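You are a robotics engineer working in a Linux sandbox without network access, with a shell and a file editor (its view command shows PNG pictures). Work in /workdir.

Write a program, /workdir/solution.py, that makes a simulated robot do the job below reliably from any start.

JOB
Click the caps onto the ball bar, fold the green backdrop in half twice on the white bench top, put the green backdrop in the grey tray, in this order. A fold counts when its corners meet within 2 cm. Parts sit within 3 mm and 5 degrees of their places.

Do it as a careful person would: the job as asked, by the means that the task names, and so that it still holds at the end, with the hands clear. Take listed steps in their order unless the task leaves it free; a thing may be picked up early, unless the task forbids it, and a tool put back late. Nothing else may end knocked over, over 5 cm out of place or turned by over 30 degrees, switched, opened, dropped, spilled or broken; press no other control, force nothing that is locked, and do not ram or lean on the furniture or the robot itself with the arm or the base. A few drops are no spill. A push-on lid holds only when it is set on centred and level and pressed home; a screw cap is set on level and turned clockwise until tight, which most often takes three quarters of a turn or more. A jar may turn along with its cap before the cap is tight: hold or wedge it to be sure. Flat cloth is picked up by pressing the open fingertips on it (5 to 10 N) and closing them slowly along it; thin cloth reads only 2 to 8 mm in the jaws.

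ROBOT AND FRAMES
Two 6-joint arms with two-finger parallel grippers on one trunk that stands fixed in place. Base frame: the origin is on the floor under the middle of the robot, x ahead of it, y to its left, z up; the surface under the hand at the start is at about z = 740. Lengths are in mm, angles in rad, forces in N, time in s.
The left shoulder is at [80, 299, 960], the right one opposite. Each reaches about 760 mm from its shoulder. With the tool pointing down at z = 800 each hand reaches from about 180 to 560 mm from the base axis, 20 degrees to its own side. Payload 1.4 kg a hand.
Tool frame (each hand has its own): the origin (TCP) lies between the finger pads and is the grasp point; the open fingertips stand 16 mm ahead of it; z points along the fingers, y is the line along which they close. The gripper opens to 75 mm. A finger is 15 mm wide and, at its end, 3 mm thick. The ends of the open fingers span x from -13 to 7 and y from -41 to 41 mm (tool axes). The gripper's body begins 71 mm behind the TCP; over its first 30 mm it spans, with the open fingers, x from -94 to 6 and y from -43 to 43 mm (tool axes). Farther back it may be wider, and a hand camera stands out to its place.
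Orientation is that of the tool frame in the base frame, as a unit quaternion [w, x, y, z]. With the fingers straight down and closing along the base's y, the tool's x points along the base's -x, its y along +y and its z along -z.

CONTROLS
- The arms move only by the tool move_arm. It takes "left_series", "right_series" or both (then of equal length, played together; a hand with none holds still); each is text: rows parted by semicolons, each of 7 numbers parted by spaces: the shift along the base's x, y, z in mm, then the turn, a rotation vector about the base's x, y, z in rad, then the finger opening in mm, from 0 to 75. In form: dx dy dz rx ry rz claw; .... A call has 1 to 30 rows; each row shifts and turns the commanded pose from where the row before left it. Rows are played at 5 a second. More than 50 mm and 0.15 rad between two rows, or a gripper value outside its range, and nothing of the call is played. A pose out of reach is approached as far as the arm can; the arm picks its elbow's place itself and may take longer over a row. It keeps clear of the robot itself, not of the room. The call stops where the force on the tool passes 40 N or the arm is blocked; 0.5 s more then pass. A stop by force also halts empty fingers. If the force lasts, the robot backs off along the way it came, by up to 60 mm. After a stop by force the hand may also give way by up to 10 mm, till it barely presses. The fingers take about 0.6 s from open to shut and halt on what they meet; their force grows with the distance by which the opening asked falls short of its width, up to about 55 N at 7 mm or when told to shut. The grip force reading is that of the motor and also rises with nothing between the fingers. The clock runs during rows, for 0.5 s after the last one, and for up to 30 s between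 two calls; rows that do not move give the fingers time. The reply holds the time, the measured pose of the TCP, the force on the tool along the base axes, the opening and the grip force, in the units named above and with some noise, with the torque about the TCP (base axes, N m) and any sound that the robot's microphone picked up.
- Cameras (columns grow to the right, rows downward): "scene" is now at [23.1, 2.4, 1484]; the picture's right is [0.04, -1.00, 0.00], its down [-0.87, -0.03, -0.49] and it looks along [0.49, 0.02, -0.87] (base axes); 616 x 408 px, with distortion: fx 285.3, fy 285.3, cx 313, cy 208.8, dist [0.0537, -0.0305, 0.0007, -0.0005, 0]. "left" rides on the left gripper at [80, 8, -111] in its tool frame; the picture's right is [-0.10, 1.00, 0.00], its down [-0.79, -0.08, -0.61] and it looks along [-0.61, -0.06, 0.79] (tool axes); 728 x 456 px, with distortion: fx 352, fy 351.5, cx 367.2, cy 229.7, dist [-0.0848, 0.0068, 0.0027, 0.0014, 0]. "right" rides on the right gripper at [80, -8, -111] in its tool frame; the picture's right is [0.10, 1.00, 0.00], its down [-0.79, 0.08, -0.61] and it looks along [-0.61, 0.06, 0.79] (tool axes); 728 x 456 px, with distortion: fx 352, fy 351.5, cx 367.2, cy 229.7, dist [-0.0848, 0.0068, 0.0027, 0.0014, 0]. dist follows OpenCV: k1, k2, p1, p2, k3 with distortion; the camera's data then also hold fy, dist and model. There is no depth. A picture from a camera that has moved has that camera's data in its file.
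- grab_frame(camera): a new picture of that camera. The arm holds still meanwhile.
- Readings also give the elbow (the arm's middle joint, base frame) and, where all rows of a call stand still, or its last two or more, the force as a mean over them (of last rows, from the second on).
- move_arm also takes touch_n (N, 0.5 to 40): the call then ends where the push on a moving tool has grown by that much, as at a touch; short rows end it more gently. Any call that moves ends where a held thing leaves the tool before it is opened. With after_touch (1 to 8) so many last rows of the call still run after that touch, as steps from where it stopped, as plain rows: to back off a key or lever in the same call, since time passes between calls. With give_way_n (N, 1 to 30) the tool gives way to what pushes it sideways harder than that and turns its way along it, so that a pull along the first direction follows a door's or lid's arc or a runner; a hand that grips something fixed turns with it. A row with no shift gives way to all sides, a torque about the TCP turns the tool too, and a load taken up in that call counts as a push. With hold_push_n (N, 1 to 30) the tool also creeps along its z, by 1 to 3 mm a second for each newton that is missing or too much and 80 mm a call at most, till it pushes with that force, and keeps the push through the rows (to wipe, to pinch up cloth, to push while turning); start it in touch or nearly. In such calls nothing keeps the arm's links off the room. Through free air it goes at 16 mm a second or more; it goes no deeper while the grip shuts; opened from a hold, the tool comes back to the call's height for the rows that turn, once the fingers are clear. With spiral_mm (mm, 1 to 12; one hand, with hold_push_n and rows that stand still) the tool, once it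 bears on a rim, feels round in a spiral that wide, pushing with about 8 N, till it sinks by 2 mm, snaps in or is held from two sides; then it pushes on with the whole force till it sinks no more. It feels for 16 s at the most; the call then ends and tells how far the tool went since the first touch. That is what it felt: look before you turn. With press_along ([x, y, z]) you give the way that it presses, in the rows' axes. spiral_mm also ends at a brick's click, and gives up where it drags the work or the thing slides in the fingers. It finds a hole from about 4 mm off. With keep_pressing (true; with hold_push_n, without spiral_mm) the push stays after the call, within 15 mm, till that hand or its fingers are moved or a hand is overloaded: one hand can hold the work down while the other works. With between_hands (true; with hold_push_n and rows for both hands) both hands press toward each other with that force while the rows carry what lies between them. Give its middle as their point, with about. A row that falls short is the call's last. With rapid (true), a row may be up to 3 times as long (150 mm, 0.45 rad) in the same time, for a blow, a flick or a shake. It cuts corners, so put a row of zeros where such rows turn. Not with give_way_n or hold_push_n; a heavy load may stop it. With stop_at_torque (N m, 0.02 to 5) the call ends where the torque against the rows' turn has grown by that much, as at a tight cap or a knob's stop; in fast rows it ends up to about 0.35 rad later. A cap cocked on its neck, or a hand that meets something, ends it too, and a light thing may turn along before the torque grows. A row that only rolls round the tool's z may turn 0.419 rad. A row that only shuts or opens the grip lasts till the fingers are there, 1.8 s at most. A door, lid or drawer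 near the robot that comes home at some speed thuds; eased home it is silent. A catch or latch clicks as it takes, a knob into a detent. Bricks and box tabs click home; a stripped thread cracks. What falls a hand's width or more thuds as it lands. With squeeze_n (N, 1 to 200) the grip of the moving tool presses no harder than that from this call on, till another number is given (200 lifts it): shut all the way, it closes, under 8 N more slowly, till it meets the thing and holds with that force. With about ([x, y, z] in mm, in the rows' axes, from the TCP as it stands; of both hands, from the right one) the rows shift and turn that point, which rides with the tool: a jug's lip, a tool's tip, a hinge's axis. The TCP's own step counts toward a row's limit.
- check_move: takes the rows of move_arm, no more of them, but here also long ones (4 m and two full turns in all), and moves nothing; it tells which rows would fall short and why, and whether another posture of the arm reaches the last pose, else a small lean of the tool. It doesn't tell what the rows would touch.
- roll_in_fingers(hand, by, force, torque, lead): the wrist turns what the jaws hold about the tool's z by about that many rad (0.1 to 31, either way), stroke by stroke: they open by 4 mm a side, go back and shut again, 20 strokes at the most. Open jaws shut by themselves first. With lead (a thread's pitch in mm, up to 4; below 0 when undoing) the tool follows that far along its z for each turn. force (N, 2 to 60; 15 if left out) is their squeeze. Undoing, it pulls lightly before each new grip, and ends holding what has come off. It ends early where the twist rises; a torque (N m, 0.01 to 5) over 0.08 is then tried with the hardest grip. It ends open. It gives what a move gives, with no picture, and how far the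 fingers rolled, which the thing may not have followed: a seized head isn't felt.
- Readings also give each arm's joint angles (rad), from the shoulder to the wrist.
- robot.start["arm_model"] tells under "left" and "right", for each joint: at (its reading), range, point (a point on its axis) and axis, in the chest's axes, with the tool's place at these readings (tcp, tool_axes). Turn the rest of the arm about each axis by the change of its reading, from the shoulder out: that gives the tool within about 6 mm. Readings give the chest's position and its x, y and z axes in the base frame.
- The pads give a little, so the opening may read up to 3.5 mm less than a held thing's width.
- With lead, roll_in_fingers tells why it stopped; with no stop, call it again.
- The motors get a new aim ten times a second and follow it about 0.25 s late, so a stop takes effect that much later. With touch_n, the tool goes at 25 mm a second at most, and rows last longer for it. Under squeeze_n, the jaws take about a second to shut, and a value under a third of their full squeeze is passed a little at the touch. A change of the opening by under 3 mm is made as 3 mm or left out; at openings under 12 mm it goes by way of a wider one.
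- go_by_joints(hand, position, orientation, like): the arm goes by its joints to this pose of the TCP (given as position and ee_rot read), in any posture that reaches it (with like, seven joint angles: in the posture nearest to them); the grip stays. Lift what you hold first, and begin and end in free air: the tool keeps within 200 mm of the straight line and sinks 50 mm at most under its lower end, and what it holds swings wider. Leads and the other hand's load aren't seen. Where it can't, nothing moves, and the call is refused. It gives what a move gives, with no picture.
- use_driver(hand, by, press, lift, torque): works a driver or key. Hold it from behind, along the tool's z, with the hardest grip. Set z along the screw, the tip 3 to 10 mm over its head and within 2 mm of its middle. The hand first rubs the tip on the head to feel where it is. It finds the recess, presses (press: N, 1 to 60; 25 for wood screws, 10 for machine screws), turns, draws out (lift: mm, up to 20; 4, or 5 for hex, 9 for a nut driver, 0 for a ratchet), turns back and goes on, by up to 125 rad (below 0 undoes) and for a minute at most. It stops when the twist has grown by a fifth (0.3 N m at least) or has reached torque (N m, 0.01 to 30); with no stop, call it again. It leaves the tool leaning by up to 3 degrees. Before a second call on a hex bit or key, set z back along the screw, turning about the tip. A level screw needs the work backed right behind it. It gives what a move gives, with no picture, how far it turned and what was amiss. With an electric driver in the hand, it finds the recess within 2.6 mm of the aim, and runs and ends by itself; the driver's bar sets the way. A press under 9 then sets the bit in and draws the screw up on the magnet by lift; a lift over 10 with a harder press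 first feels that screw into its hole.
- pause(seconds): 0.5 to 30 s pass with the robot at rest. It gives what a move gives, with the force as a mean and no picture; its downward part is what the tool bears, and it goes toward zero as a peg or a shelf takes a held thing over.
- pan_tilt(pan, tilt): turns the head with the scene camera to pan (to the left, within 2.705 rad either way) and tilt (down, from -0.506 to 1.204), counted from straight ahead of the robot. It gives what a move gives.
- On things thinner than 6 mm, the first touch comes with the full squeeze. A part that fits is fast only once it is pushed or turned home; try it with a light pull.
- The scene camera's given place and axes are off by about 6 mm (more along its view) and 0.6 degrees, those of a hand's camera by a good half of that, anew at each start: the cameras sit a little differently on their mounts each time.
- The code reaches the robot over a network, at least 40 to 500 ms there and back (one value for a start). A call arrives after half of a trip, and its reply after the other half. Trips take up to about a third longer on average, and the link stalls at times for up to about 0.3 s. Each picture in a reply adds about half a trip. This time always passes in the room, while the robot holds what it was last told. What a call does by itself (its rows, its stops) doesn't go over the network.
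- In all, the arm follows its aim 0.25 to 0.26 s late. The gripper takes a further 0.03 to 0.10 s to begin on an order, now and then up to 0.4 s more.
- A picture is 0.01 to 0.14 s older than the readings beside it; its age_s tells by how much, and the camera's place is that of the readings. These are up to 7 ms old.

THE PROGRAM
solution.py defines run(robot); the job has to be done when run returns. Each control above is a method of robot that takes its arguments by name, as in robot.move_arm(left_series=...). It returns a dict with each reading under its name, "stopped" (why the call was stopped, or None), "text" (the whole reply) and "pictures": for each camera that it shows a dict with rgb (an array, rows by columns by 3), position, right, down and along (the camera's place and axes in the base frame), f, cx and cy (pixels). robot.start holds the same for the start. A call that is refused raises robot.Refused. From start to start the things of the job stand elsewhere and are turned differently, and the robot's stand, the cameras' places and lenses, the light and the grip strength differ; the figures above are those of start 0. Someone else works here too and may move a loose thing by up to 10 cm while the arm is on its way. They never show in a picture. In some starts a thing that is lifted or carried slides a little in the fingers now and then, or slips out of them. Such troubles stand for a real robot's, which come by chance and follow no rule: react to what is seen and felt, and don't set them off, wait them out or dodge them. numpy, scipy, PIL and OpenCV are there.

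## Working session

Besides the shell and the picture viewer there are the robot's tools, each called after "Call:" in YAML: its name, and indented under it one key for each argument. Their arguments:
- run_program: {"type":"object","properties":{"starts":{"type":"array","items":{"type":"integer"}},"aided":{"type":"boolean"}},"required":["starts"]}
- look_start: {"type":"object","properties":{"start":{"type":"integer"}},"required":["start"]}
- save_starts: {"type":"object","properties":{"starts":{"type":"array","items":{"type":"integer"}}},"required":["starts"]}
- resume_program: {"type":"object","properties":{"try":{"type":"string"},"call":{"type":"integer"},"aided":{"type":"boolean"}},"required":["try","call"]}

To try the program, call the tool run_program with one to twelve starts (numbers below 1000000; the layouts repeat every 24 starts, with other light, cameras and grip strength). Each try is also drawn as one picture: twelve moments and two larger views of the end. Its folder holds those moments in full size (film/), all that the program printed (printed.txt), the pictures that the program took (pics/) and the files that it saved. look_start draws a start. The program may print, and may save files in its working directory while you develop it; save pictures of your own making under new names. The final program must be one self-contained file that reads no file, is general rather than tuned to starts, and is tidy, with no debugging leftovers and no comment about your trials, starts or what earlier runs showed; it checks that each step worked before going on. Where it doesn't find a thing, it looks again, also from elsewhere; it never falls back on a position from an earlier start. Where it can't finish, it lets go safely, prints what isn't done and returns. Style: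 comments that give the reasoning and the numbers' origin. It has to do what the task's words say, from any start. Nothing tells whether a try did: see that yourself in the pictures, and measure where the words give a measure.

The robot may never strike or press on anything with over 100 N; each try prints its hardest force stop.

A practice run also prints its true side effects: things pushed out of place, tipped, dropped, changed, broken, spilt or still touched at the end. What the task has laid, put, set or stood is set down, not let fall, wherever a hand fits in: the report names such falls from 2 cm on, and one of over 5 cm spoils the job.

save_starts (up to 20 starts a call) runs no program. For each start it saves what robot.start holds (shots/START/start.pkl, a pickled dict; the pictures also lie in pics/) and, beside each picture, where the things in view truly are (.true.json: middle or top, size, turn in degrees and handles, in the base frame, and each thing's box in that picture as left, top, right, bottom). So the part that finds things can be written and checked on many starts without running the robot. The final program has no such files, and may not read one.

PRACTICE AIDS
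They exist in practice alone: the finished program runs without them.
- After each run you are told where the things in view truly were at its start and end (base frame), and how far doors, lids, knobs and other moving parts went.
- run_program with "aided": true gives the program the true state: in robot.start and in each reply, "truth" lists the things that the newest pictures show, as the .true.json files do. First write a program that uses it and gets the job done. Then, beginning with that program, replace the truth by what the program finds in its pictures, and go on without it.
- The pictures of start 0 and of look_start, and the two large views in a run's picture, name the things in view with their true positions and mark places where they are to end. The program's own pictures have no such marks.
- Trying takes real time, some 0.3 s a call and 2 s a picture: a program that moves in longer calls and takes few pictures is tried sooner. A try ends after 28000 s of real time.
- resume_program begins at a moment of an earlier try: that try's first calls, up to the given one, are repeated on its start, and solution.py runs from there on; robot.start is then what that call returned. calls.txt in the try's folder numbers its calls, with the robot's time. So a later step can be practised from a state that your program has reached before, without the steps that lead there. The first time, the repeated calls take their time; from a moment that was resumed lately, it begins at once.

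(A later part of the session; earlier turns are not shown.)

```bash
cd /workdir && sed -n 500,1000p solution.py
```

```text
# corners: near left, near right, far right, far left. Side k runs from corner k to the next.
# --------------------------------------------------------------------------------------

CLOTH_Z = BENCH_Z + 1.0
NEAR, RIGHT, FAR, LEFT = range(4)
TRAY_HALF, TRAY_FLOOR, TRAY_RIM = np.array([145.0, 125.0]), BENCH_Z + 4, BENCH_Z + 25


def raised(points, z=CLOTH_Z):
    points = np.asarray(points, float)[..., :2]
    return np.concatenate([points, np.full_like(points[..., :1], z)], -1)


def rectangle(frame, depth, width):
    return from_frame(frame, [[x * depth / 2, y * width / 2, CLOTH_Z] for x, y in ((-1, 1), (-1, -1), (1, -1), (1, 1))])


def frame_of(corners):
    """The frame at an outline's middle that heads away from the robot."""
    across = corners[0] + corners[3] - corners[1] - corners[2]
    return np.r_[corners.mean(0)[:2], heading(across) - np.pi / 2]


def size_of(corners):
    """An outline's depth (near to far) and width (left to right)."""
    sides = np.linalg.norm(corners - np.roll(corners, -1, 0), axis=1)
    return np.array([sides[RIGHT] + sides[LEFT], sides[NEAR] + sides[FAR]]) / 2


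def find_cloth(view, on_bench, z=CLOTH_Z):
    """The smallest rectangle round the largest green patch on the bench, and the share of it that
    the patch fills. None unless all of the patch is in view."""
    patches = cv2.findContours((view.green & ~view.hidden).astype(np.uint8), cv2.RETR_EXTERNAL, cv2.CHAIN_APPROX_NONE)[0]
    blind = grown(np.pad(view.hidden[1:-1, 1:-1], 1, constant_values=True), 2)
    for pixels in sorted(patches, key=cv2.contourArea, reverse=True)[:4]:
        points = view.on_plane(pixels[:, 0], z)
        flat = points[:, :2].astype(np.float32)
        if on_bench(points.mean(0)) < 0 or cv2.contourArea(flat) < 70 ** 2:
            continue
        if view.sample(blind, pixels[:, 0], True).any():
            return None
        middle, size, angle = cv2.minAreaRect(flat)
        quarters = round(angle / 90)
        depth, width = size[::-1] if quarters % 2 else size
        return rectangle([*middle, (angle - 90 * quarters) * DEG], depth, width), cv2.contourArea(flat) / (depth * width)
    return None


def fit_line(points, scale):
    """A robust line through 2D points: a point on it, its direction and the share that fits."""
    middle, along = np.median(points, 0), unit(np.median(points[len(points) // 2:], 0) - np.median(points[:len(points) // 2], 0))
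    for width in (3 * scale, scale, scale):
        weight = 1 / (1 + ((points - middle) @ [-along[1], along[0]] / width) ** 2)
        middle = weight @ points / weight.sum()
        along = np.linalg.svd((points - middle) * np.sqrt(weight)[:, None], full_matrices=False)[2][0]
    return middle, along, np.mean(np.abs((points - middle) @ [-along[1], along[0]]) < scale)


def find_border(view, points, inward, reach):
    """Looks for the cloth's border within `reach` px of a row of points. Gives where it is, and which were found."""
    pixels = view.pixels(points)
    normals = unit(view.pixels(points + np.cross(inward, UP)) - pixels)[:, ::-1] * [1, -1]
    normals *= -np.sign(((view.pixels(points + inward) - pixels) * normals).sum(1))[:, None]
    found, strength = view.find_edges("green", pixels, normals, reach, view.hidden)
    good = (strength > 0.035) & view.sample(view.green, found - 3 * normals, False) \
        & (view.sample(view.field["white"], found + 3 * normals, 0) > 0.2)  # bench or tray, not an arm, beyond it
    return view.on_plane(found[good], points[0, 2])[:, :2], good


def crossing(first, second):
    """Where two 2D lines, each a point and a direction, meet."""
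    return first[0] + first[1] * np.linalg.solve(np.c_[first[1], -second[1]], second[0] - first[0])[0]


def find_corner(view, corners, k, doubt, span=70.0):
    """Where corner k of the flat cloth shows, from the last `span` mm of its two sides; None if it does not."""
    corners = raised(corners)
    corner, ways = corners[k], [unit(corners[(k + d) % 4] - corners[k]) for d in (1, -1)]
    pixel_size = np.linalg.norm(corner - view.pose[0]) / view.focal[0]
    for reach in (np.clip(doubt / pixel_size, 3, 40), 3):
        lines = []
        for way, other in (ways, ways[::-1]):
            points = corner + np.linspace(max(6, 2.5 * pixel_size), span, 20)[:, None] * way
            found, good = find_border(view, points, unit(other - (other @ way) * way), reach)
            if good.sum() < 9 or not good[:8].any():
                return None
            middle, along, share = fit_line(found, 0.4 + 0.5 * pixel_size)
            if (share < 0.7 and reach == 3) or abs(along @ way[:2]) < 0.95:
                return None
            lines.append((middle, along * np.sign(along @ way[:2])))
        corner, ways = raised(crossing(*lines)), [raised(along, 0) for _, along in lines]
    return corner


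def fit_outline(view, corners, doubt, z=CLOTH_Z + 2):
    """Moves each side of an outline to the cloth's border within `doubt` mm of it.

    Gives the new corners and the set of the sides that were seen.
    """
    for reach in (doubt, 8):
        lines, seen = [], set()
        for k in range(4):
            start, end = raised(corners[[k, (k + 1) % 4]], z)
            way = unit(end - start)
            pixel_size = np.linalg.norm((start + end) / 2 - view.pose[0]) / view.focal[0]
            points = np.linspace(start + 8 * way, end - 8 * way, int(np.linalg.norm(end - start) / 4))
            found, good = find_border(view, points, np.cross(UP, way), max(reach / pixel_size, 3))
            lines.append((start[:2], way[:2]))
            if good.sum() >= 14:
                middle, along, share = fit_line(found, 2 + 0.5 * pixel_size)
                if share > 0.6 and abs(along @ way[:2]) > 0.94:
                    lines[k] = middle, along
                    seen.add(k)
        corners = raised([crossing(lines[k - 1], lines[k]) for k in range(4)])
    return corners, seen


def lies_at(view, corners, margin=10):
    """Whether, as far as a view shows, there is cloth just inside each side of an outline and none just outside."""
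    for k in range(4):
        start, end = corners[[k, (k + 1) % 4]]
        points, inward = np.linspace(start, end, 24)[2:-2], margin * np.cross(UP, unit(end - start))
        for sign in (1, -1):
            spots = points + sign * inward
            shown = view.sees(spots) & (view.sample(view.field["dark"], view.pixels(spots), 0) < -0.25)
            if np.sum(shown & (view.sample(view.green, view.pixels(spots), False) != (sign > 0))) > max(3, 0.4 * shown.sum()):
                return False
    return True


def tray_body(tray):
    """The tray's outer shape; its corners are rounded."""
    return from_frame(tray, np.vstack([grid((-a, a), (-b, b), (BENCH_Z, TRAY_RIM)) for a, b in TRAY_HALF - 7 * np.eye(2)]))


def find_tray(view, near):
    """The tray's pose (x, y, heading) within 160 mm of a point, as a dark outline on the bench; or None."""
    hidden = view.hidden | grown(view.green, 3)
    poses = grid(*(np.arange(-160, 161, 8) + c for c in near[:2]), np.arange(-24, 25, 6) * DEG)
    ring = np.vstack([grid((-1, 1), np.linspace(-0.85, 0.85, 7)), grid(np.linspace(-0.85, 0.85, 7), (-1, 1))])
    c, s, shades = np.cos(poses[:, 2:]), np.sin(poses[:, 2:]), []
    for margin in (-9, 15):  # just inside the outline and just outside it
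        x, y = (ring * (TRAY_HALF + margin)).T
        points = np.stack([poses[:, :1] + c * x - s * y, poses[:, 1:2] + s * x + c * y, 0 * c * x + TRAY_RIM - 10], -1)
        shades.append(view.sample(np.where(hidden, np.nan, view.field["white"] + 0.02), view.pixels(points), np.nan))
    tray = poses[np.nan_to_num(np.clip(1 - shades[0] / shades[1], -0.25, 0.25)).sum(1).argmax()]
    pixel_size = np.linalg.norm(raised(tray) - view.pose[0]) / view.focal[0]
    scale = 1.0  # at the picture's edge, a slight error of the camera's axes changes sizes by some per cent
    for reach in np.array([18, 12, 8]) / pixel_size:
        points, pixels, normals = view.outline(from_frame(tray, in_frame(tray, tray_body(tray)) * [scale, scale, 1]))
        found, strength = view.find_edges("dark", pixels, normals, reach, hidden)
        local, good = in_frame(tray, points), strength > 0.06

        def misfit(y):
            return ((view.pixels(from_frame(tray + y[:3], local * [1 + y[3], 1 + y[3], 1])) - found) * normals).sum(1)[good]

        step, _, r = robust_step(misfit, np.zeros(4), np.diag([0.01, 0.01, 100, 2500]), np.array([0.1, 0.1, 3e-4, 3e-4]), reach / 3)
        tray, scale = tray + step[:3], scale + step[3]
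    fitting, shown = np.sum(np.abs(r) < 4.5 / pixel_size), np.sum(~view.sample(hidden, pixels, True))
    return tray if fitting > max(0.65 * shown, 40) else None


# --------------------------------------------------------------------------------------
# Self-calibration
# --------------------------------------------------------------------------------------

class Calibration:
    """A Kalman filter over the errors of the readings and the places of fixed landmarks.

    A joint's true angle is its reading plus an offset, a share of its travel, and play that
    depends on which way the motor pulls; the tool and the arm's root are some mm out of place
    too. Each picture of the bar, or of the cloth's corners, measures the camera's true pose
    and so corrects these. The usual values and their spreads are from fits to such pictures.
    """

    ARM_USUAL = np.r_[np.array([0, -1.0, 0.8] + [0] * 9 + [-0.2, -0.09, -0.02, -0.1, -0.1, -0.07]) * DEG, 0.5, 0, -2.5, 0, 0, 0]
    ARM_SPREAD = np.r_[np.array([1.5, 0.8, 0.8, 3, 3, 3] + [0.6] * 6 + [0.08] * 6) * DEG, 1, 1, 2, 8, 4, 3]
    INDEX = {"left": np.arange(24), "right": np.arange(24, 48), "scene": np.arange(48, 54),
             "bar": np.arange(54, 57), "cloth": np.arange(57, 65)}
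    VIEW_SPREAD = np.array([0.5] * 3 + [0.15 * DEG] * 3)  # what the model leaves unexplained

    def __init__(self):
        self.x = np.r_[self.ARM_USUAL, self.ARM_USUAL, np.zeros(17)]
        self.cov = np.diag(np.r_[self.ARM_SPREAD, self.ARM_SPREAD, [5.0] * 3, [0.6 * DEG] * 3, np.ones(11)] ** 2)
        self.mount = {hand: nominal_mount(hand) for hand in SIDE}
        # The tool is read degrees wrong but only millimetres out of place, so these errors
        # must nearly cancel in the middle of the work space.
        for hand, s in SIDE.items():
            q = inverse(hand, np.array([430.0, 300 * s, 880]), tool_axes())[0]
            link = slopes(lambda x: self.tool_pose(hand, q, 0.0, x)[0], self.x, np.full(len(self.x), 1e-4))[1]
            self.cov -= self.cov @ link.T @ np.linalg.solve(link @ self.cov @ link.T + 3.0 ** 2 * np.eye(3), link @ self.cov)

    @property
    def bar(self):
        return self.x[self.INDEX["bar"]]

    @property
    def cloth(self):
        return self.x[self.INDEX["cloth"]].reshape(4, 2)

    def set_landmark(self, name, value, spread):
        i = self.INDEX[name]
        self.x[i] = np.ravel(value)
        self.cov[i, :] = self.cov[:, i] = 0
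        self.cov[i, i] = np.square(spread)

    def loosen(self, name, spread):
        """Allows for a landmark having been pushed about."""
        i = self.INDEX[name]
        self.cov[i, i] += np.square(spread)

    def joint_error(self, hand, q, pull, x=None):
        e = (self.x if x is None else x)[self.INDEX[hand]]
        return e[:6] + e[6:12] * (q - JOINT_MIDDLE) + e[12:18] * pull

    def tool_pose(self, hand, q, pull, x=None):
        e = (self.x if x is None else x)[self.INDEX[hand]]
        position, axes = forward(hand, q + self.joint_error(hand, q, pull, x))
        return position + axes @ e[18:21] + e[21:], axes

    def motor_angles(self, hand, pose, pull=0.0):
        """The readings at which the tool truly has this pose, and the reach left over."""
        e = self.x[self.INDEX[hand]]
        q, spare = inverse(hand, pose[0] - pose[1] @ e[18:21] - e[21:], pose[1])
        return q - self.joint_error(hand, q - self.joint_error(hand, q, pull), pull), spare

    def camera_pose(self, view, x=None):
        if view.camera == "scene":
            e = (self.x if x is None else x)[self.INDEX["scene"]]
            position, axes = view.read_pose
            return position + axes @ e[:3], axes @ turn(e[3:])
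        position, axes = self.tool_pose(view.camera, view.q, view.pull, x)
        offset, facing = self.mount[view.camera]
        return position + axes @ offset, axes @ facing

    def local_problem(self, view, landmark):
        """The view's unknowns are its camera's pose and one landmark: their slopes and spread."""
        pose = self.camera_pose(view)
        used = np.r_[self.INDEX[view.camera], self.INDEX[landmark]]

        def local(values):
            x = self.x.copy()
            x[used] = values
            position, axes = self.camera_pose(view, x)
            return np.r_[position, turn_between(pose[1], axes), x[self.INDEX[landmark]]]

        link = np.zeros((6 + len(self.INDEX[landmark]), len(self.x)))
        link[:, used] = slopes(local, self.x[used], np.full(len(used), 1e-4))[1]
        spread = link @ self.cov @ link.T
        spread[:6, :6] += np.diag(self.VIEW_SPREAD ** 2)
        return pose, link, np.linalg.inv(spread)

    def absorb(self, link, prior, step, information):
        """Carries the solution of a view's local problem over to the whole state."""
        gain = self.cov @ link.T @ prior
        self.x = self.x + gain @ step
        self.cov = self.cov - gain @ (np.linalg.inv(prior) - np.linalg.inv(information)) @ gain.T
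        self.cov = (self.cov + self.cov.T) / 2

    def see_bar(self, view, capped=(), unsure=()):
        """Fits the bar's outlines in a view and learns from them. True if they fitted.

        `capped` are the balls with a seated cap; what stands at those in `unsure` is ignored.
        """
        pose, link, prior = self.local_problem(view, "bar")
        bar = self.bar
        ignored = view.hidden | view.cover([cylinder(from_frame(bar, [BALL_SPOTS[k], 0, BALL_Z + 5]), UP, 27, 70)
                                            for k in unsure], pose)
        not_red = ignored | grown(view.red, 2)

        def edges(x, reach):
            camera, place = nudged(pose, x), bar + x[6:]
            bodies = bar_bodies(place, camera[0], capped)
            covers = [view.cover([body], camera, 2) for _, body in bodies]
            ranges = [np.linalg.norm(body.mean(0) - camera[0]) for _, body in bodies]
            rows = []
            for i, (kind, body) in enumerate(bodies):
                if kind == "collar":
                    continue
                points, pixels, normals = view.outline(body, camera)
                keep = ~view.sample(ignored if kind == "red" else not_red, pixels, True)
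                for j, (other, _) in enumerate(bodies):
                    if j not in (0, i) and (i == 0 or other == "collar" or ranges[j] < ranges[i]):
                        keep &= ~view.sample(covers[j], pixels, False)
                if kind == "white":  # a ball stands out only against the dark bar
                    keep &= view.sample(covers[0], pixels + 5 * normals, False)
                points, pixels, normals = points[keep], pixels[keep], normals[keep]
                found, strength = view.find_edges(kind, pixels, normals, reach, ignored if kind == "red" else not_red)
                local = in_frame(place, points)
                rows.append(np.c_[local, found, normals, strength, np.full(len(found), BLUR_SHRINK * (kind != "white")),
                                  np.full(len(found), kind == "red")])
            return np.vstack(rows)

        # Start from the picture shift, within what is still uncertain, that meets most edges.
        rows = edges(np.zeros(9), 1)
        if len(rows) < 30:
            return False
        spread = np.linalg.inv(prior)
        middle = rows[:, :3].mean(0)
        _, move = slopes(lambda x: view.pixels(from_frame(bar + x[6:], middle), nudged(pose, x)), np.zeros(9),
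                         np.r_[POSE_STEP, 0.1, 0.1, 3e-4])
        doubt = move @ spread @ move.T
        span = np.clip(3 * np.sqrt(np.diag(doubt)), 4, 70)
        shifts = grid(*[np.arange(-s, s + 1, 2.0) for s in span])
        spots = view.pixels(from_frame(bar, rows[:, :3]), pose) + shifts[:, None]
        sign = np.where(rows[:, 8] > 0, 1, -1)
        fall = 0
        for side in (1, -1):
            probe = spots - 3.5 * side * rows[:, 5:7]
            value = np.where(rows[:, 9] > 0, view.sample(view.field["red"], probe, np.nan),
                             sign * view.sample(view.field["dark"], probe, np.nan))
            fall = fall + side * np.where(view.sample(view.hidden, probe, True), np.nan, value)
        best = shifts[np.clip(np.nan_to_num(fall), -0.3, 0.3).sum(1).argmax()]
        x = spread @ move.T @ np.linalg.solve(doubt + np.eye(2), best)

        for reach in (9, 6, 4, 2, 2):
            rows = edges(x, reach)
            expected, rows = len(rows), rows[rows[:, 7] > 0.08]
            if len(rows) < 25:
                return False

            def misfit(y):
                gap = view.pixels(from_frame(bar + y[6:], rows[:, :3]), nudged(pose, y)) - rows[:, 3:5]
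                return (gap * rows[:, 5:7]).sum(1) - rows[:, 8]

            x, information, r = robust_step(misfit, x, prior, np.r_[POSE_STEP, 0.1, 0.1, 3e-4], reach / 3)
        if np.sum(np.abs(r) < 1.2) < 0.6 * expected or x @ prior @ x > 80:
            return False
        self.absorb(link, prior, x, information)
        view.pose = nudged(pose, x)
        return True

    def see_cloth(self, view):
        """Learns from the corners of the cloth while it lies open. Gives how many were used."""
        pose, link, prior = self.local_problem(view, "cloth")
        view.pose, corners, step = pose, self.cloth, np.r_[POSE_STEP, np.full(8, 0.1)]
        spread, seen = np.linalg.inv(prior), {}

        def pixels(x):
            return view.pixels(raised(corners + x[6:].reshape(4, 2)), nudged(pose, x))

        move = slopes(lambda x: pixels(x).ravel(), np.zeros(14), step)[1].reshape(4, 2, -1)
        sizes = np.linalg.norm(raised(corners) - pose[0], axis=1) / view.focal[0]
        for k in range(4):
            doubt = 3 * np.sqrt(np.trace(move[k] @ spread @ move[k].T)) * sizes[k]
            found = find_corner(view, corners, k, doubt + 3)
            if found is not None:
                seen[k] = view.pixels(found)
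        if not seen:
            return 0
        keys = list(seen)
        noise = np.hypot(0.5, 0.7 / sizes[keys])[:, None]  # px; the cloth's own corner is good to 0.7 mm

        def misfit(x):
            return ((pixels(x)[keys] - list(seen.values())) / noise).ravel()

        x, information, r = robust_step(misfit, np.zeros(14), prior, step, np.inf, noise=1.0)
        if x @ prior @ x + r @ r > 12 + 5 * len(keys):
            return 0
        self.absorb(link, prior, x, information)
        view.pose = nudged(pose, x)
        return len(keys)


# --------------------------------------------------------------------------------------
# Clearances
# --------------------------------------------------------------------------------------

ARM_BALLS = 15  # how many of body_balls belong to the arm's links


def hand_balls(hand, opening):
    """Rows (x, y, z, radius), in tool axes, of points and balls that outline a gripper."""
    balls = [[x, s * (opening / 2 + depth), z, 0] for s in (1, -1) for z, back, thickness in FINGER_SECTIONS
             for x in np.linspace(7, back, int((7 - back) / 16) + 2) for depth in ({thickness, 1} if z < 0 else {thickness})]
    balls += [[x, y, z, 0] for x in (6, -27, -60, -94) for y in (-45, -22, 0, 22, 45) for z in (-64, -100)]
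    s = SIDE[hand]
    balls += [[87, 9 * s, -120, 18], [55, 5 * s, -121, 7], [25, 3 * s, -121, 7]]  # the camera on its stalk
    return np.array(balls + [[-44, 0, -125, 32], [-44, 0, -166, 38]], float)


def body_balls(hand, pose, opening):
    """Centres and radii of the gripper's balls, then the arm's, for one pose or many."""
    position, axes = pose
    local = hand_balls(hand, opening)
    q = inverse(hand, position, axes)[0][..., None, :]
    # In the arm's upright plane, a point is the complex number (outward + i * upward).
    upper = 1j * np.exp(-1j * q[..., 1])
    fore = upper * np.exp(-1j * q[..., 2])
    elbow = 20 + UPPER_ARM * upper
    plane = np.concatenate([20 + UPPER_ARM * upper * np.linspace(0.2, 0.8, 5), elbow + fore * [25j, 40 + 45j],
                            elbow + fore * (np.linspace(40, FOREARM[0], 7) + 1j * FOREARM[2]),
                            elbow + fore * (FOREARM[0] + 1j * FOREARM[2] + 40 * np.exp(-1j * q[..., 3]))], -1)
    azimuth = -SIDE[hand] * q[..., 0]
    links = arm_root(hand) + np.stack([plane.real * np.cos(azimuth), plane.real * np.sin(azimuth), plane.imag], -1)
    centres = position[..., None, :] + local[:, :3] @ np.swapaxes(axes, -1, -2)
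    return np.concatenate([centres, links], -2), np.r_[local[:, 3], [45] * 5, 68, 68, [42] * 7, 38]


def gap_between(first, second):
    """The least distance between two sets of balls."""
    apart = np.linalg.norm(first[0][..., :, None, :] - second[0][..., None, :, :], axis=-1)
    return (apart - first[1][:, None] - second[1]).min((-1, -2))


def box_distance(points, low, high):
    out = np.maximum(np.asarray(low) - points, points - np.asarray(high))
    return np.minimum(out.max(-1), 0) + np.linalg.norm(np.maximum(out, 0), axis=-1)


def cylinder_distance(points, centre, axis, radius, length):
    along = (points - centre) @ axis
    across = np.sqrt(np.maximum(((points - centre) ** 2).sum(-1) - along ** 2, 0)) - radius
    along = np.abs(along) - length / 2
    return np.minimum(np.maximum(across, along), 0) + np.hypot(np.maximum(across, 0), np.maximum(along, 0))


# The room as measured in pictures, in the bar's frame (along it, across it, height).
BENCH_LOW, BENCH_HIGH = np.array([-180.0, -780]), np.array([410.0, 225])  # the part used for the job
RACK_CORNER = (-280.0, 190.0)
# The robot's own platform, widened by the 10 mm that its motion planner keeps off it.
PLATFORM_LOW, PLATFORM_HIGH = (-500, -455, 784), (175, 455, 903)


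class Room:
    """What the arms have to keep clear of."""

    def __init__(self, calibration):
        self.calibration = calibration
        self.frame = None  # the bar's pose as first found; the furniture is placed by it
        self.caps = []  # the loose ones, as (centre, axis toward the open end)
        self.capped = set()
        self.tray = None  # (x, y, heading)

    def inside_bench(self, points):
        """How far points are inside the bench top's outline."""
        local = in_frame(self.frame, points)[..., :2]
        return np.minimum(local - BENCH_LOW, BENCH_HIGH - local).min(-1)

    def seat(self, ball):
        return from_frame(self.calibration.bar, [BALL_SPOTS[ball], 0, SEATED_Z])

    def distance(self, points, cap=None, ball=None):
        """From each point to the nearest thing on or behind the bench, but for one cap or ball."""
        local, slab = in_frame(self.frame, points), np.array([BAR_LENGTH / 2, BAR_WIDTH / 2, BAR_TOP])
        found = [BENCH_HIGH[0] - local[..., 0],  # the wall behind the bench
                 box_distance(in_frame(self.calibration.bar, points), -slab, slab)]
        found += [cylinder_distance(points, self.seat(k), UP, CAP_RADIUS, CAP_LENGTH) if k in self.capped else
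                  cylinder_distance(points, self.seat(k) - 5 * UP, UP, COLLAR_RADIUS, CAP_LENGTH)
                  for k in range(4) if k != ball]
        found += [cylinder_distance(points, *other, CAP_RADIUS, CAP_LENGTH) for other in self.caps if other is not cap]
        if self.tray is not None:
            local = in_frame(self.tray, points)
            found.append(np.maximum(box_distance(local, (*-TRAY_HALF, 0), (*TRAY_HALF, TRAY_RIM)),
                                    -box_distance(local, (*(4 - TRAY_HALF), 0), (*(TRAY_HALF - 4), 2000))))
        return np.min(found, 0)

    def clearance(self, hand, pose, opening, **spared):
        """How far the arm is from touching anything. The fingertips may go down to the bench.

        The farther a part is behind the fingertips, the less surely it is placed, so it is
        counted up to 6 mm larger.
        """
        centres, radii = body_balls(hand, pose, opening)
        radii = radii + 6 * np.clip(np.r_[(-hand_balls(hand, opening)[:, 2] - 10) / 60, np.ones(ARM_BALLS)], 0, 1)
        tips = np.r_[hand_balls(hand, opening)[:, 2] > 0, np.zeros(ARM_BALLS, bool)]
        height = centres[..., 2] - BENCH_Z
        gap = np.minimum(self.distance(centres, **spared), np.where(tips & (height > 1.5), height + 10, height)) - radii
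        gripper = centres[..., :-ARM_BALLS, :]
        own = np.minimum(box_distance(gripper, PLATFORM_LOW, PLATFORM_HIGH),
                         cylinder_distance(gripper, arm_root(hand), UP, 66, 220)) - radii[:-ARM_BALLS]
        # The elbow may have to pass the rack closely. Its outline includes a margin, so a mm counts as four.
        rack = box_distance(in_frame(self.frame, centres), (-2000, RACK_CORNER[1], 0), (RACK_CORNER[0], 2000, 2000)) - radii
        return np.minimum(np.minimum(gap, 4 * rack).min(-1), own.min(-1))

    def ease(self, hand, pose, opening, **spared):
        """For many poses, the least of: clearance, reach left over, and joint travel left (100 to a rad)."""
        q, spare = self.calibration.motor_angles(hand, pose)
        rating = np.minimum(spare, 100 * np.minimum(q - JOINT_LOW, JOINT_HIGH - q).min(-1))
        some = rating > 0
        rating[some] = np.minimum(rating[some], self.clearance(hand, (pose[0][some], pose[1][some]), opening, **spared))
        return rating


# --------------------------------------------------------------------------------------
# Motion
# --------------------------------------------------------------------------------------

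STIFFNESS = np.array([80, 80, 80, 10, 10, 10]) * 1000.0  # N mm/rad, from pressing on the bench
ROW_SHIFT, ROW_TURN = 48.0, 0.145  # just inside move_arm's limits for a row
OPEN = 75.0
TURN_WEIGHT = 70.0  # mm of miss that a turn of 1 rad counts as
HEAD_TURNS = [(0.15, 1.03), (0.5, 0.95), (-0.2, 0.95)]  # (pan, tilt); the first shows all of the job
# Raised high and pointing ahead, an arm hides nothing on the bench from the scene camera.
HOME = {hand: (np.array([400.0, 290 * s, 1150]), tool_axes(lean=50 * DEG)) for hand, s in SIDE.items()}


class Stopped(Exception):
    """A move was cut short by force, or fell short of its pose."""
```

```bash
cd /workdir && sed -n 1000,1365p solution.py
```

```text
def as_text(rows):
    return "; ".join(" ".join(f"{v:.5f}" for v in row) for row in rows)


def unstretched(q):
    """These motor angles, with the elbow bent by 0.2 rad at least: from a straight arm, the
    robot may bend it the wrong way and get stuck. That costs under 3 mm of reach."""
    lack = np.maximum(0.2 + np.arctan2(FOREARM[2], FOREARM[0]) - q[..., 2:3], 0)
    return q + lack * [0, -0.5, 1, -0.5, 0, 0]


class Arm:
    """One arm's readings, and what it was last told."""

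    def __init__(self, hand, calibration, reply):
        self.hand, self.calibration = hand, calibration
        self.read(reply)
        self.goal = self.q  # the motor angles wanted
        self.lead = np.zeros(6)  # the command's lead over them
        self.told = forward(hand, self.q)  # move_arm's rows count from this pose
        self.adrift = False  # True while `told` is only a guess
        self.opening = OPEN

    def read(self, reply):
        self.q = np.delete(np.array(reply[self.hand + "_joint angles"], float), 2)
        self.width = float(reply[self.hand + "_grip_width"])
        self.force = np.array(reply[self.hand + "_wrist_force"], float)

    @property
    def band(self):
        """How far short of its command each joint stops, as measured in slow sweeps.

        Every command leads the wanted angle by that much. At the shoulder and the elbow,
        the friction grows with the lever of the hand's weight.
        """
        points, _, (tip, _) = arm_chain(self.hand, self.goal)
        shoulder, elbow = np.linalg.norm(((points[4] + tip) / 2 - points[1:3])[:, :2], axis=1)
        return np.array([0.4, 0.25 + 0.0032 * shoulder, 0.35 + 0.0022 * elbow, 1.2, 1.05, 0.72]) * DEG

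    @property
    def pull(self):
        """For each joint, from -1 to 1, which way its motor pulls."""
        return np.clip((self.goal + self.lead - self.q) / (0.5 * self.band), -1, 1)

    @property
    def pose(self):
        """Where the tool truly is."""
        return self.calibration.tool_pose(self.hand, self.q, self.pull)

    @property
    def target(self):
        """Where the tool is meant to be."""
        return self.calibration.tool_pose(self.hand, self.goal, np.clip(self.lead / self.band, -1, 1))

    def angles(self, pose):
        return unstretched(self.calibration.motor_angles(self.hand, pose)[0])

    def give(self, force):
        """How far the commands must lead the joints for the tool to push with this force."""
        points, axes, (tip, _) = arm_chain(self.hand, self.goal)
        return np.cross(axes, tip - points) @ force / STIFFNESS

    def rows_to(self, command, opening):
        """The rows that take the commanded pose to these joint angles."""
        pose = forward(self.hand, command)
        shift, spin = pose[0] - self.told[0], turn_between(self.told[1], pose[1])
        self.told, self.opening = pose, opening
        return np.r_[shift, spin, opening]

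    def step_to(self, q, opening, extra=0.0):
        """The row for one step of a path; `extra` is added to the command, to push."""
        band = self.band
        self.lead = np.clip(self.lead + 8 * (q - self.goal), -band, band)
        self.goal = q
        return self.rows_to(q + self.lead + extra, opening)


class Rig:
    """Moves the arms in true coordinates and takes calibrated pictures."""

    def __init__(self, robot):
        self.robot = robot
        self.calibration = Calibration()
        self.room = Room(self.calibration)
        self.arms = {hand: Arm(hand, self.calibration, robot.start) for hand in SIDE}
        self.reply = robot.start
        self.clicks = 0
        self.head = None

    def note(self, reply):
        self.reply = reply
        self.clicks += "snap" in reply["text"] or "click" in reply["text"]
        for arm in self.arms.values():
            arm.read(reply)
        return reply

    def play(self, rows, **options):
        """Plays {hand: rows} together, splitting rows that are too long for move_arm."""
        count = max(len(series) for series in rows.values())
        table = np.array([list(series) + [np.r_[np.zeros(6), series[-1][6]]] * (count - len(series))
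                          for series in rows.values()])
        size = np.maximum(np.linalg.norm(table[..., :3], axis=2) / ROW_SHIFT,
                          np.linalg.norm(table[..., 3:6], axis=2) / ROW_TURN)
        parts = np.maximum(np.ceil(size.max(0)), 1).astype(int)
        table[..., :6] /= parts[:, None]
        table = np.repeat(table, parts, axis=1)
        for first in range(0, table.shape[1], 30):
            series = {hand + "_series": as_text(part[first:first + 30]) for hand, part in zip(rows, table)}
            self.note(self.robot.move_arm(**series, **options))
            if self.reply["stopped"] or "out of reach" in self.reply["text"]:
                # The robot has changed the commanded pose to about where the arm got to.
                for arm in (self.arms[hand] for hand in rows):
                    arm.lead = arm.lead * ("now the measured one" not in self.reply["text"])
                    arm.goal, arm.told, arm.adrift = arm.q, forward(arm.hand, arm.q + arm.lead), True
                raise Stopped(self.reply["stopped"] or "a pose was out of reach")

    def anchor(self, hand):
        """Makes the commanded pose known again; go_by_joints is the one absolute command."""
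        arm = self.arms[hand]
        if arm.adrift:
            q = unstretched(arm.q)
            position, axes = forward(hand, q)
            try:
                reply = self.robot.go_by_joints(
                    hand=hand, position=position.tolist(), like=np.insert(q, 2, 0).tolist(),
                    orientation=np.roll(Rotation.from_matrix(axes).as_quat(), 1).tolist())
            except self.robot.Refused:
                return
            arm.goal, arm.lead, arm.told, arm.adrift = q, np.zeros(6), (position, axes), bool(reply["stopped"])
            self.note(reply)

    def follow(self, paths, opening=None, **options):
        """Follows {hand: motor angles for each row}."""
        self.play({hand: [self.arms[hand].step_to(q, self.arms[hand].opening if opening is None else opening)
                          for q in path] for hand, path in paths.items()}, **options)

    def lines(self, ways, step=20.0, opening=None, **options):
        """Takes the hands, in step, along straight lines through {hand: poses}, `step` mm to a row."""
        paths = {hand: [] for hand in ways}
        for legs in zip(*(zip([self.arms[hand].target, *poses], poses) for hand, poses in ways.items())):
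            size = max(max(np.linalg.norm(b[0] - a[0]), 300 * np.linalg.norm(turn_between(a[1], b[1]))) for a, b in legs)
            count = int(size / step) + 1
            for hand, (a, b) in zip(ways, legs):
                paths[hand] += [self.arms[hand].angles(blend(a, b, (k + 1) / count)) for k in range(count)]
        self.follow({hand: path + path[-1:] for hand, path in paths.items()}, opening, **options)

    def line(self, hand, *poses, **options):
        self.lines({hand: poses}, **options)

    def joint_path(self, start, end):
        count = int(np.max(np.abs(end - start) / [0.07, 0.08, 0.08, 0.1, 0.12, 0.12])) + 1
        return list(np.linspace(start, end, count + 1)[1:])

    def swing(self, goals, opening=None):
        """Moves in joint space to {hand: motor angles}."""
        for hand in goals:
            self.anchor(hand)
        self.follow({hand: self.joint_path(self.arms[hand].goal, q) + [q] for hand, q in goals.items()}, opening)

    def path_clearance(self, hand, path, opening, held=None, **spared):
        """For each step of a path, the clearance from the room and the other arm; `held` is a cap's centre in tool axes."""
        poses = [self.calibration.tool_pose(hand, q, 0.0) for q in path]
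        poses = np.array([p for p, _ in poses]), np.array([r for _, r in poses])
        other = self.arms["left" if hand == "right" else "right"]
        gap = np.minimum(self.room.clearance(hand, poses, opening, **spared),
                         gap_between(body_balls(hand, poses, opening), body_balls(other.hand, other.pose, other.width)) - 30)
        if held is not None:
            centres = poses[0] + poses[1] @ held
            gap = np.minimum(gap, np.minimum(self.room.distance(centres, **spared), centres[:, 2] - BENCH_Z) - 32)
        return gap

    def allows(self, hand, path):
        """Whether the robot's own planner would follow the path all the way."""
        here, rows = self.arms[hand].told, []
        for k in np.unique(np.linspace(0, len(path) - 1, 30).astype(int)):
            pose = forward(hand, path[k])
            rows.append(np.r_[pose[0] - here[0], turn_between(here[1], pose[1]), self.arms[hand].opening])
            here = pose
        try:
            text = self.robot.check_move(**{hand + "_series": as_text(rows)})["text"]
            return "fall short" not in text
        except self.robot.Refused:
            return True  # too long to be checked in one go

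    def paths_to(self, hand, pose):
        """Ways to a pose in joint space: direct ones first, then higher ones, then roundabout ones."""
        arm = self.arms[hand]
        start, end, inward = arm.target, arm.angles(pose), np.array([0.2, 0, 0, 0, 0, 0])
        for detour in ("none", "inward", "home"):
            for rise, fall in ((0, 0), (0, 40), (40, 0), (40, 40), (90, 90), (150, 150)):
                a, b = (np.clip(arm.angles(shifted(p, h * UP)), JOINT_LOW + 0.03, JOINT_HIGH - 0.03)
                        for p, h in ((start, rise), (pose, fall)))
                between = {"none": [], "inward": [a + inward, b + inward], "home": [arm.angles(HOME[hand])]}[detour]
                knots = [arm.goal, a, *between, b, end]
                yield [q for c, d in zip(knots, knots[1:]) if np.abs(d - c).max() > 0.02 for q in self.joint_path(c, d)] + [end]

    def travel(self, hand, pose, opening=None, held=None):
        """Takes the first way to a pose that keeps 20 mm clear, or as clear as its ends are; else the clearest."""
        self.anchor(hand)
        arm = self.arms[hand]
        width = max(arm.width, opening or 0)
        ends = self.path_clearance(hand, [arm.goal, arm.angles(pose)], width, held).min() - 2
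        tight = []
        for path in self.paths_to(hand, pose):
            gap = self.path_clearance(hand, path, width, held).min()
            if gap < min(20, ends):
                tight.append((gap, path))
            elif self.allows(hand, path):
                return self.follow({hand: path}, opening)
        for gap, path in sorted(tight, key=lambda way: -way[0]):
            if gap > 2 and self.allows(hand, path):
                return self.follow({hand: path}, opening)
        raise Stopped("there is no clear way")

    def back_off(self, hand):
        """Lifts a hand clear of whatever stopped it, as far as there is room."""
        arm = self.arms[hand]
        for _ in range(2):
            try:
                self.anchor(hand)
                pose = shifted(arm.target, 30 * UP)
                before, after = (self.room.ease(hand, (p[0][None], p[1][None]), arm.width)[0] for p in (arm.target, pose))
                if before < 20 and after > min(before, 2):
                    self.line(hand, pose)
            except Stopped:
                continue

    def go_home(self, *hands):
        for hand in hands:
            if np.linalg.norm(self.arms[hand].target[0] - HOME[hand][0]) > 40:
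                self.travel(hand, HOME[hand])

    def settle(self, hand, pose=None, within=1.2, tries=14):
        """Trims the joints' commands until the tool is at the pose. Gives the miss in mm.

        A joint that is set moving stops again some 0.2 degrees off by chance, so each try
        moves only the set of joints that promises to leave the smallest miss.
        """
        arm = self.arms[hand]
        pose = arm.target if pose is None else pose
        urge = np.zeros(6)  # extra lead for joints that did not budge
        for attempt in range(tries + 1):
            now = arm.pose
            miss = np.r_[pose[0] - now[0], TURN_WEIGHT * turn_between(now[1], pose[1])]
            if np.linalg.norm(miss) < within + 0.2 * attempt or attempt == tries:
                return np.linalg.norm(miss)
            points, axes, (tip, _) = arm_chain(hand, arm.q)
            effect = np.c_[np.cross(axes, tip - points), TURN_WEIGHT * axes].T
            choices = [(chosen, np.linalg.lstsq(effect * chosen, miss, rcond=None)[0]) for chosen in grid(*[(0, 1)] * 6)[1:]]
            chosen, step = min(choices, key=lambda c: np.sum((miss - effect @ c[1]) ** 2) + np.sum((0.15 * DEG * effect * c[0]) ** 2))
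            before, held, way = arm.q, arm.goal + arm.lead - arm.q, np.sign(step)
            lead = way * np.maximum(held * way, 0.8 * arm.band) + urge * (held * way > 0) * way
            # The joints left alone get some slack, or they might jump on later.
            slack = np.clip(held, -0.6 * arm.band, 0.6 * arm.band)
            arm.goal, arm.lead = arm.q + step, np.clip(np.where(chosen, lead, slack), -2 * arm.band, 2 * arm.band)
            self.play({hand: [arm.rows_to(arm.goal + arm.lead, arm.opening), np.r_[np.zeros(6), arm.opening]]})
            urge = 0.1 * arm.band * (chosen * (np.abs(arm.q - before) < 0.04 * DEG))

    def grip(self, openings, rows=3, **options):
        for hand, opening in openings.items():
            self.arms[hand].opening = opening
        self.play({hand: [np.r_[np.zeros(6), opening]] * rows for hand, opening in openings.items()}, **options)

    def turn_head(self, pan, tilt):
        if self.head != (pan, tilt):
            self.head = pan, tilt
            self.note(self.robot.pan_tilt(pan=pan, tilt=tilt))

    def as_view(self, camera, picture):
        view = View(camera, picture)
        if camera in SIDE:
            arm = self.arms[camera]
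            offset, facing = nominal_mount(camera)
            axes = view.read_pose[1] @ facing.T  # the camera's data have more digits than the readings
            view.q, view.pull = inverse(camera, view.read_pose[0] - axes @ offset, axes)[0], arm.pull
            view.hidden = view.cover(gripper_parts(arm.width), self.calibration.mount[camera], 4)
        view.pose = self.calibration.camera_pose(view)
        return view

    def look(self, camera):
        reply = self.robot.grab_frame(camera=camera)
        self.clicks += "snap" in reply["text"] or "click" in reply["text"]
        view = self.as_view(camera, reply["pictures"][camera])
        return view


def let_go(rig):
    """Sets down whatever the hands hold, where they are, and lifts them clear."""
    for hand in SIDE:
        rig.anchor(hand)
    full = {hand: arm for hand, arm in rig.arms.items() if arm.opening == 0 and arm.width > 0.8}
    if full:
        try:
            rig.lines({hand: [shifted(arm.target, min(BENCH_Z + 30 - arm.target[0][2], 0) * UP)] for hand, arm in full.items()},
                      10, touch_n=15)
        except Stopped:
            pass  # it has touched down
        try:
            rig.grip({hand: min(arm.width + 25, OPEN) for hand, arm in full.items()})
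        except Stopped:
            pass
    for hand in SIDE:
        rig.back_off(hand)


# --------------------------------------------------------------------------------------
# Looking round
# --------------------------------------------------------------------------------------

def viewpoints(rig, hand, target, ranges):
    """Comfortable poses from which a hand's camera sees a point past its fingers, and the camera's places."""
    turns = grid(np.arange(-120, 121, 20), np.arange(-30, 61, 15), (-30, 0, 30)) * DEG
    axes = np.array([tool_axes(*row) for row in turns])[:, None]
    sights = np.array([reach * unit([-0.36, across, 1]) for reach in ranges for across in (-0.35, 0, 0.35)])
    eyes = (target - (axes @ sights[..., None])[..., 0]).reshape(-1, 3)
    axes = np.repeat(axes, len(sights), 1).reshape(-1, 3, 3)
    positions = eyes - axes @ rig.calibration.mount[hand][0]
    good = (rig.room.ease(hand, (positions, axes), OPEN) > 14) & (positions[:, 2] > BENCH_Z + 100)
    return (positions[good], axes[good]), eyes[good]


def track_bar(rig, view, unsure=()):
    """Learns from the bar in a view. If it is not where it was, finds it anew. True if it was seen."""
    calibration, capped = rig.calibration, rig.room.capped
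    if calibration.see_bar(view, capped, unsure):
        return True
    found = find_bar(view)
    if found is None:
        return False
    state, cov = calibration.x.copy(), calibration.cov.copy()
    calibration.set_landmark("bar", found, [12, 12, 3 * DEG])
    if calibration.see_bar(view, capped, unsure):
        return True
    calibration.x, calibration.cov = state, cov
    return False


def calibrate(rig, hand, target, learn, count, ranges, turns=np.inf):
    """Pictures a landmark from postures as unlike each other as can be; `learn` takes each view.
    True if at least half as many views as asked for were of use."""
    (positions, axes), _ = viewpoints(rig, hand, target, ranges)
    angles = rig.arms[hand].angles((positions, axes))
    novelty = np.where(np.abs(angles - JOINT_MIDDLE).max(1) < turns, 9 - np.linalg.norm(angles - JOINT_MIDDLE, axis=1), 0)
    used = 0
    for _ in range(2 * count):
        if used == count or not novelty.any():
            break
        k = novelty.argmax()
        novelty = np.minimum(novelty, np.linalg.norm(angles - angles[k], axis=1))
        try:
            rig.travel(hand, (positions[k], axes[k]), OPEN)
        except Stopped:
            rig.anchor(hand)
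            continue
        used += bool(learn(rig.look(hand)))
    return used >= count / 2


def get_bearings(rig):
    """Fits the hand cameras' mounts, finds the bar and calibrates the left arm on it."""
    calibration = rig.calibration
    for hand in SIDE:
        calibration.mount[hand] = fit_mount(View(hand, rig.robot.start["pictures"][hand]))[0]
    rig.swing({hand: rig.arms[hand].angles(HOME[hand]) for hand in SIDE})  # straight up, into free air
    for pan, tilt in HEAD_TURNS:
```

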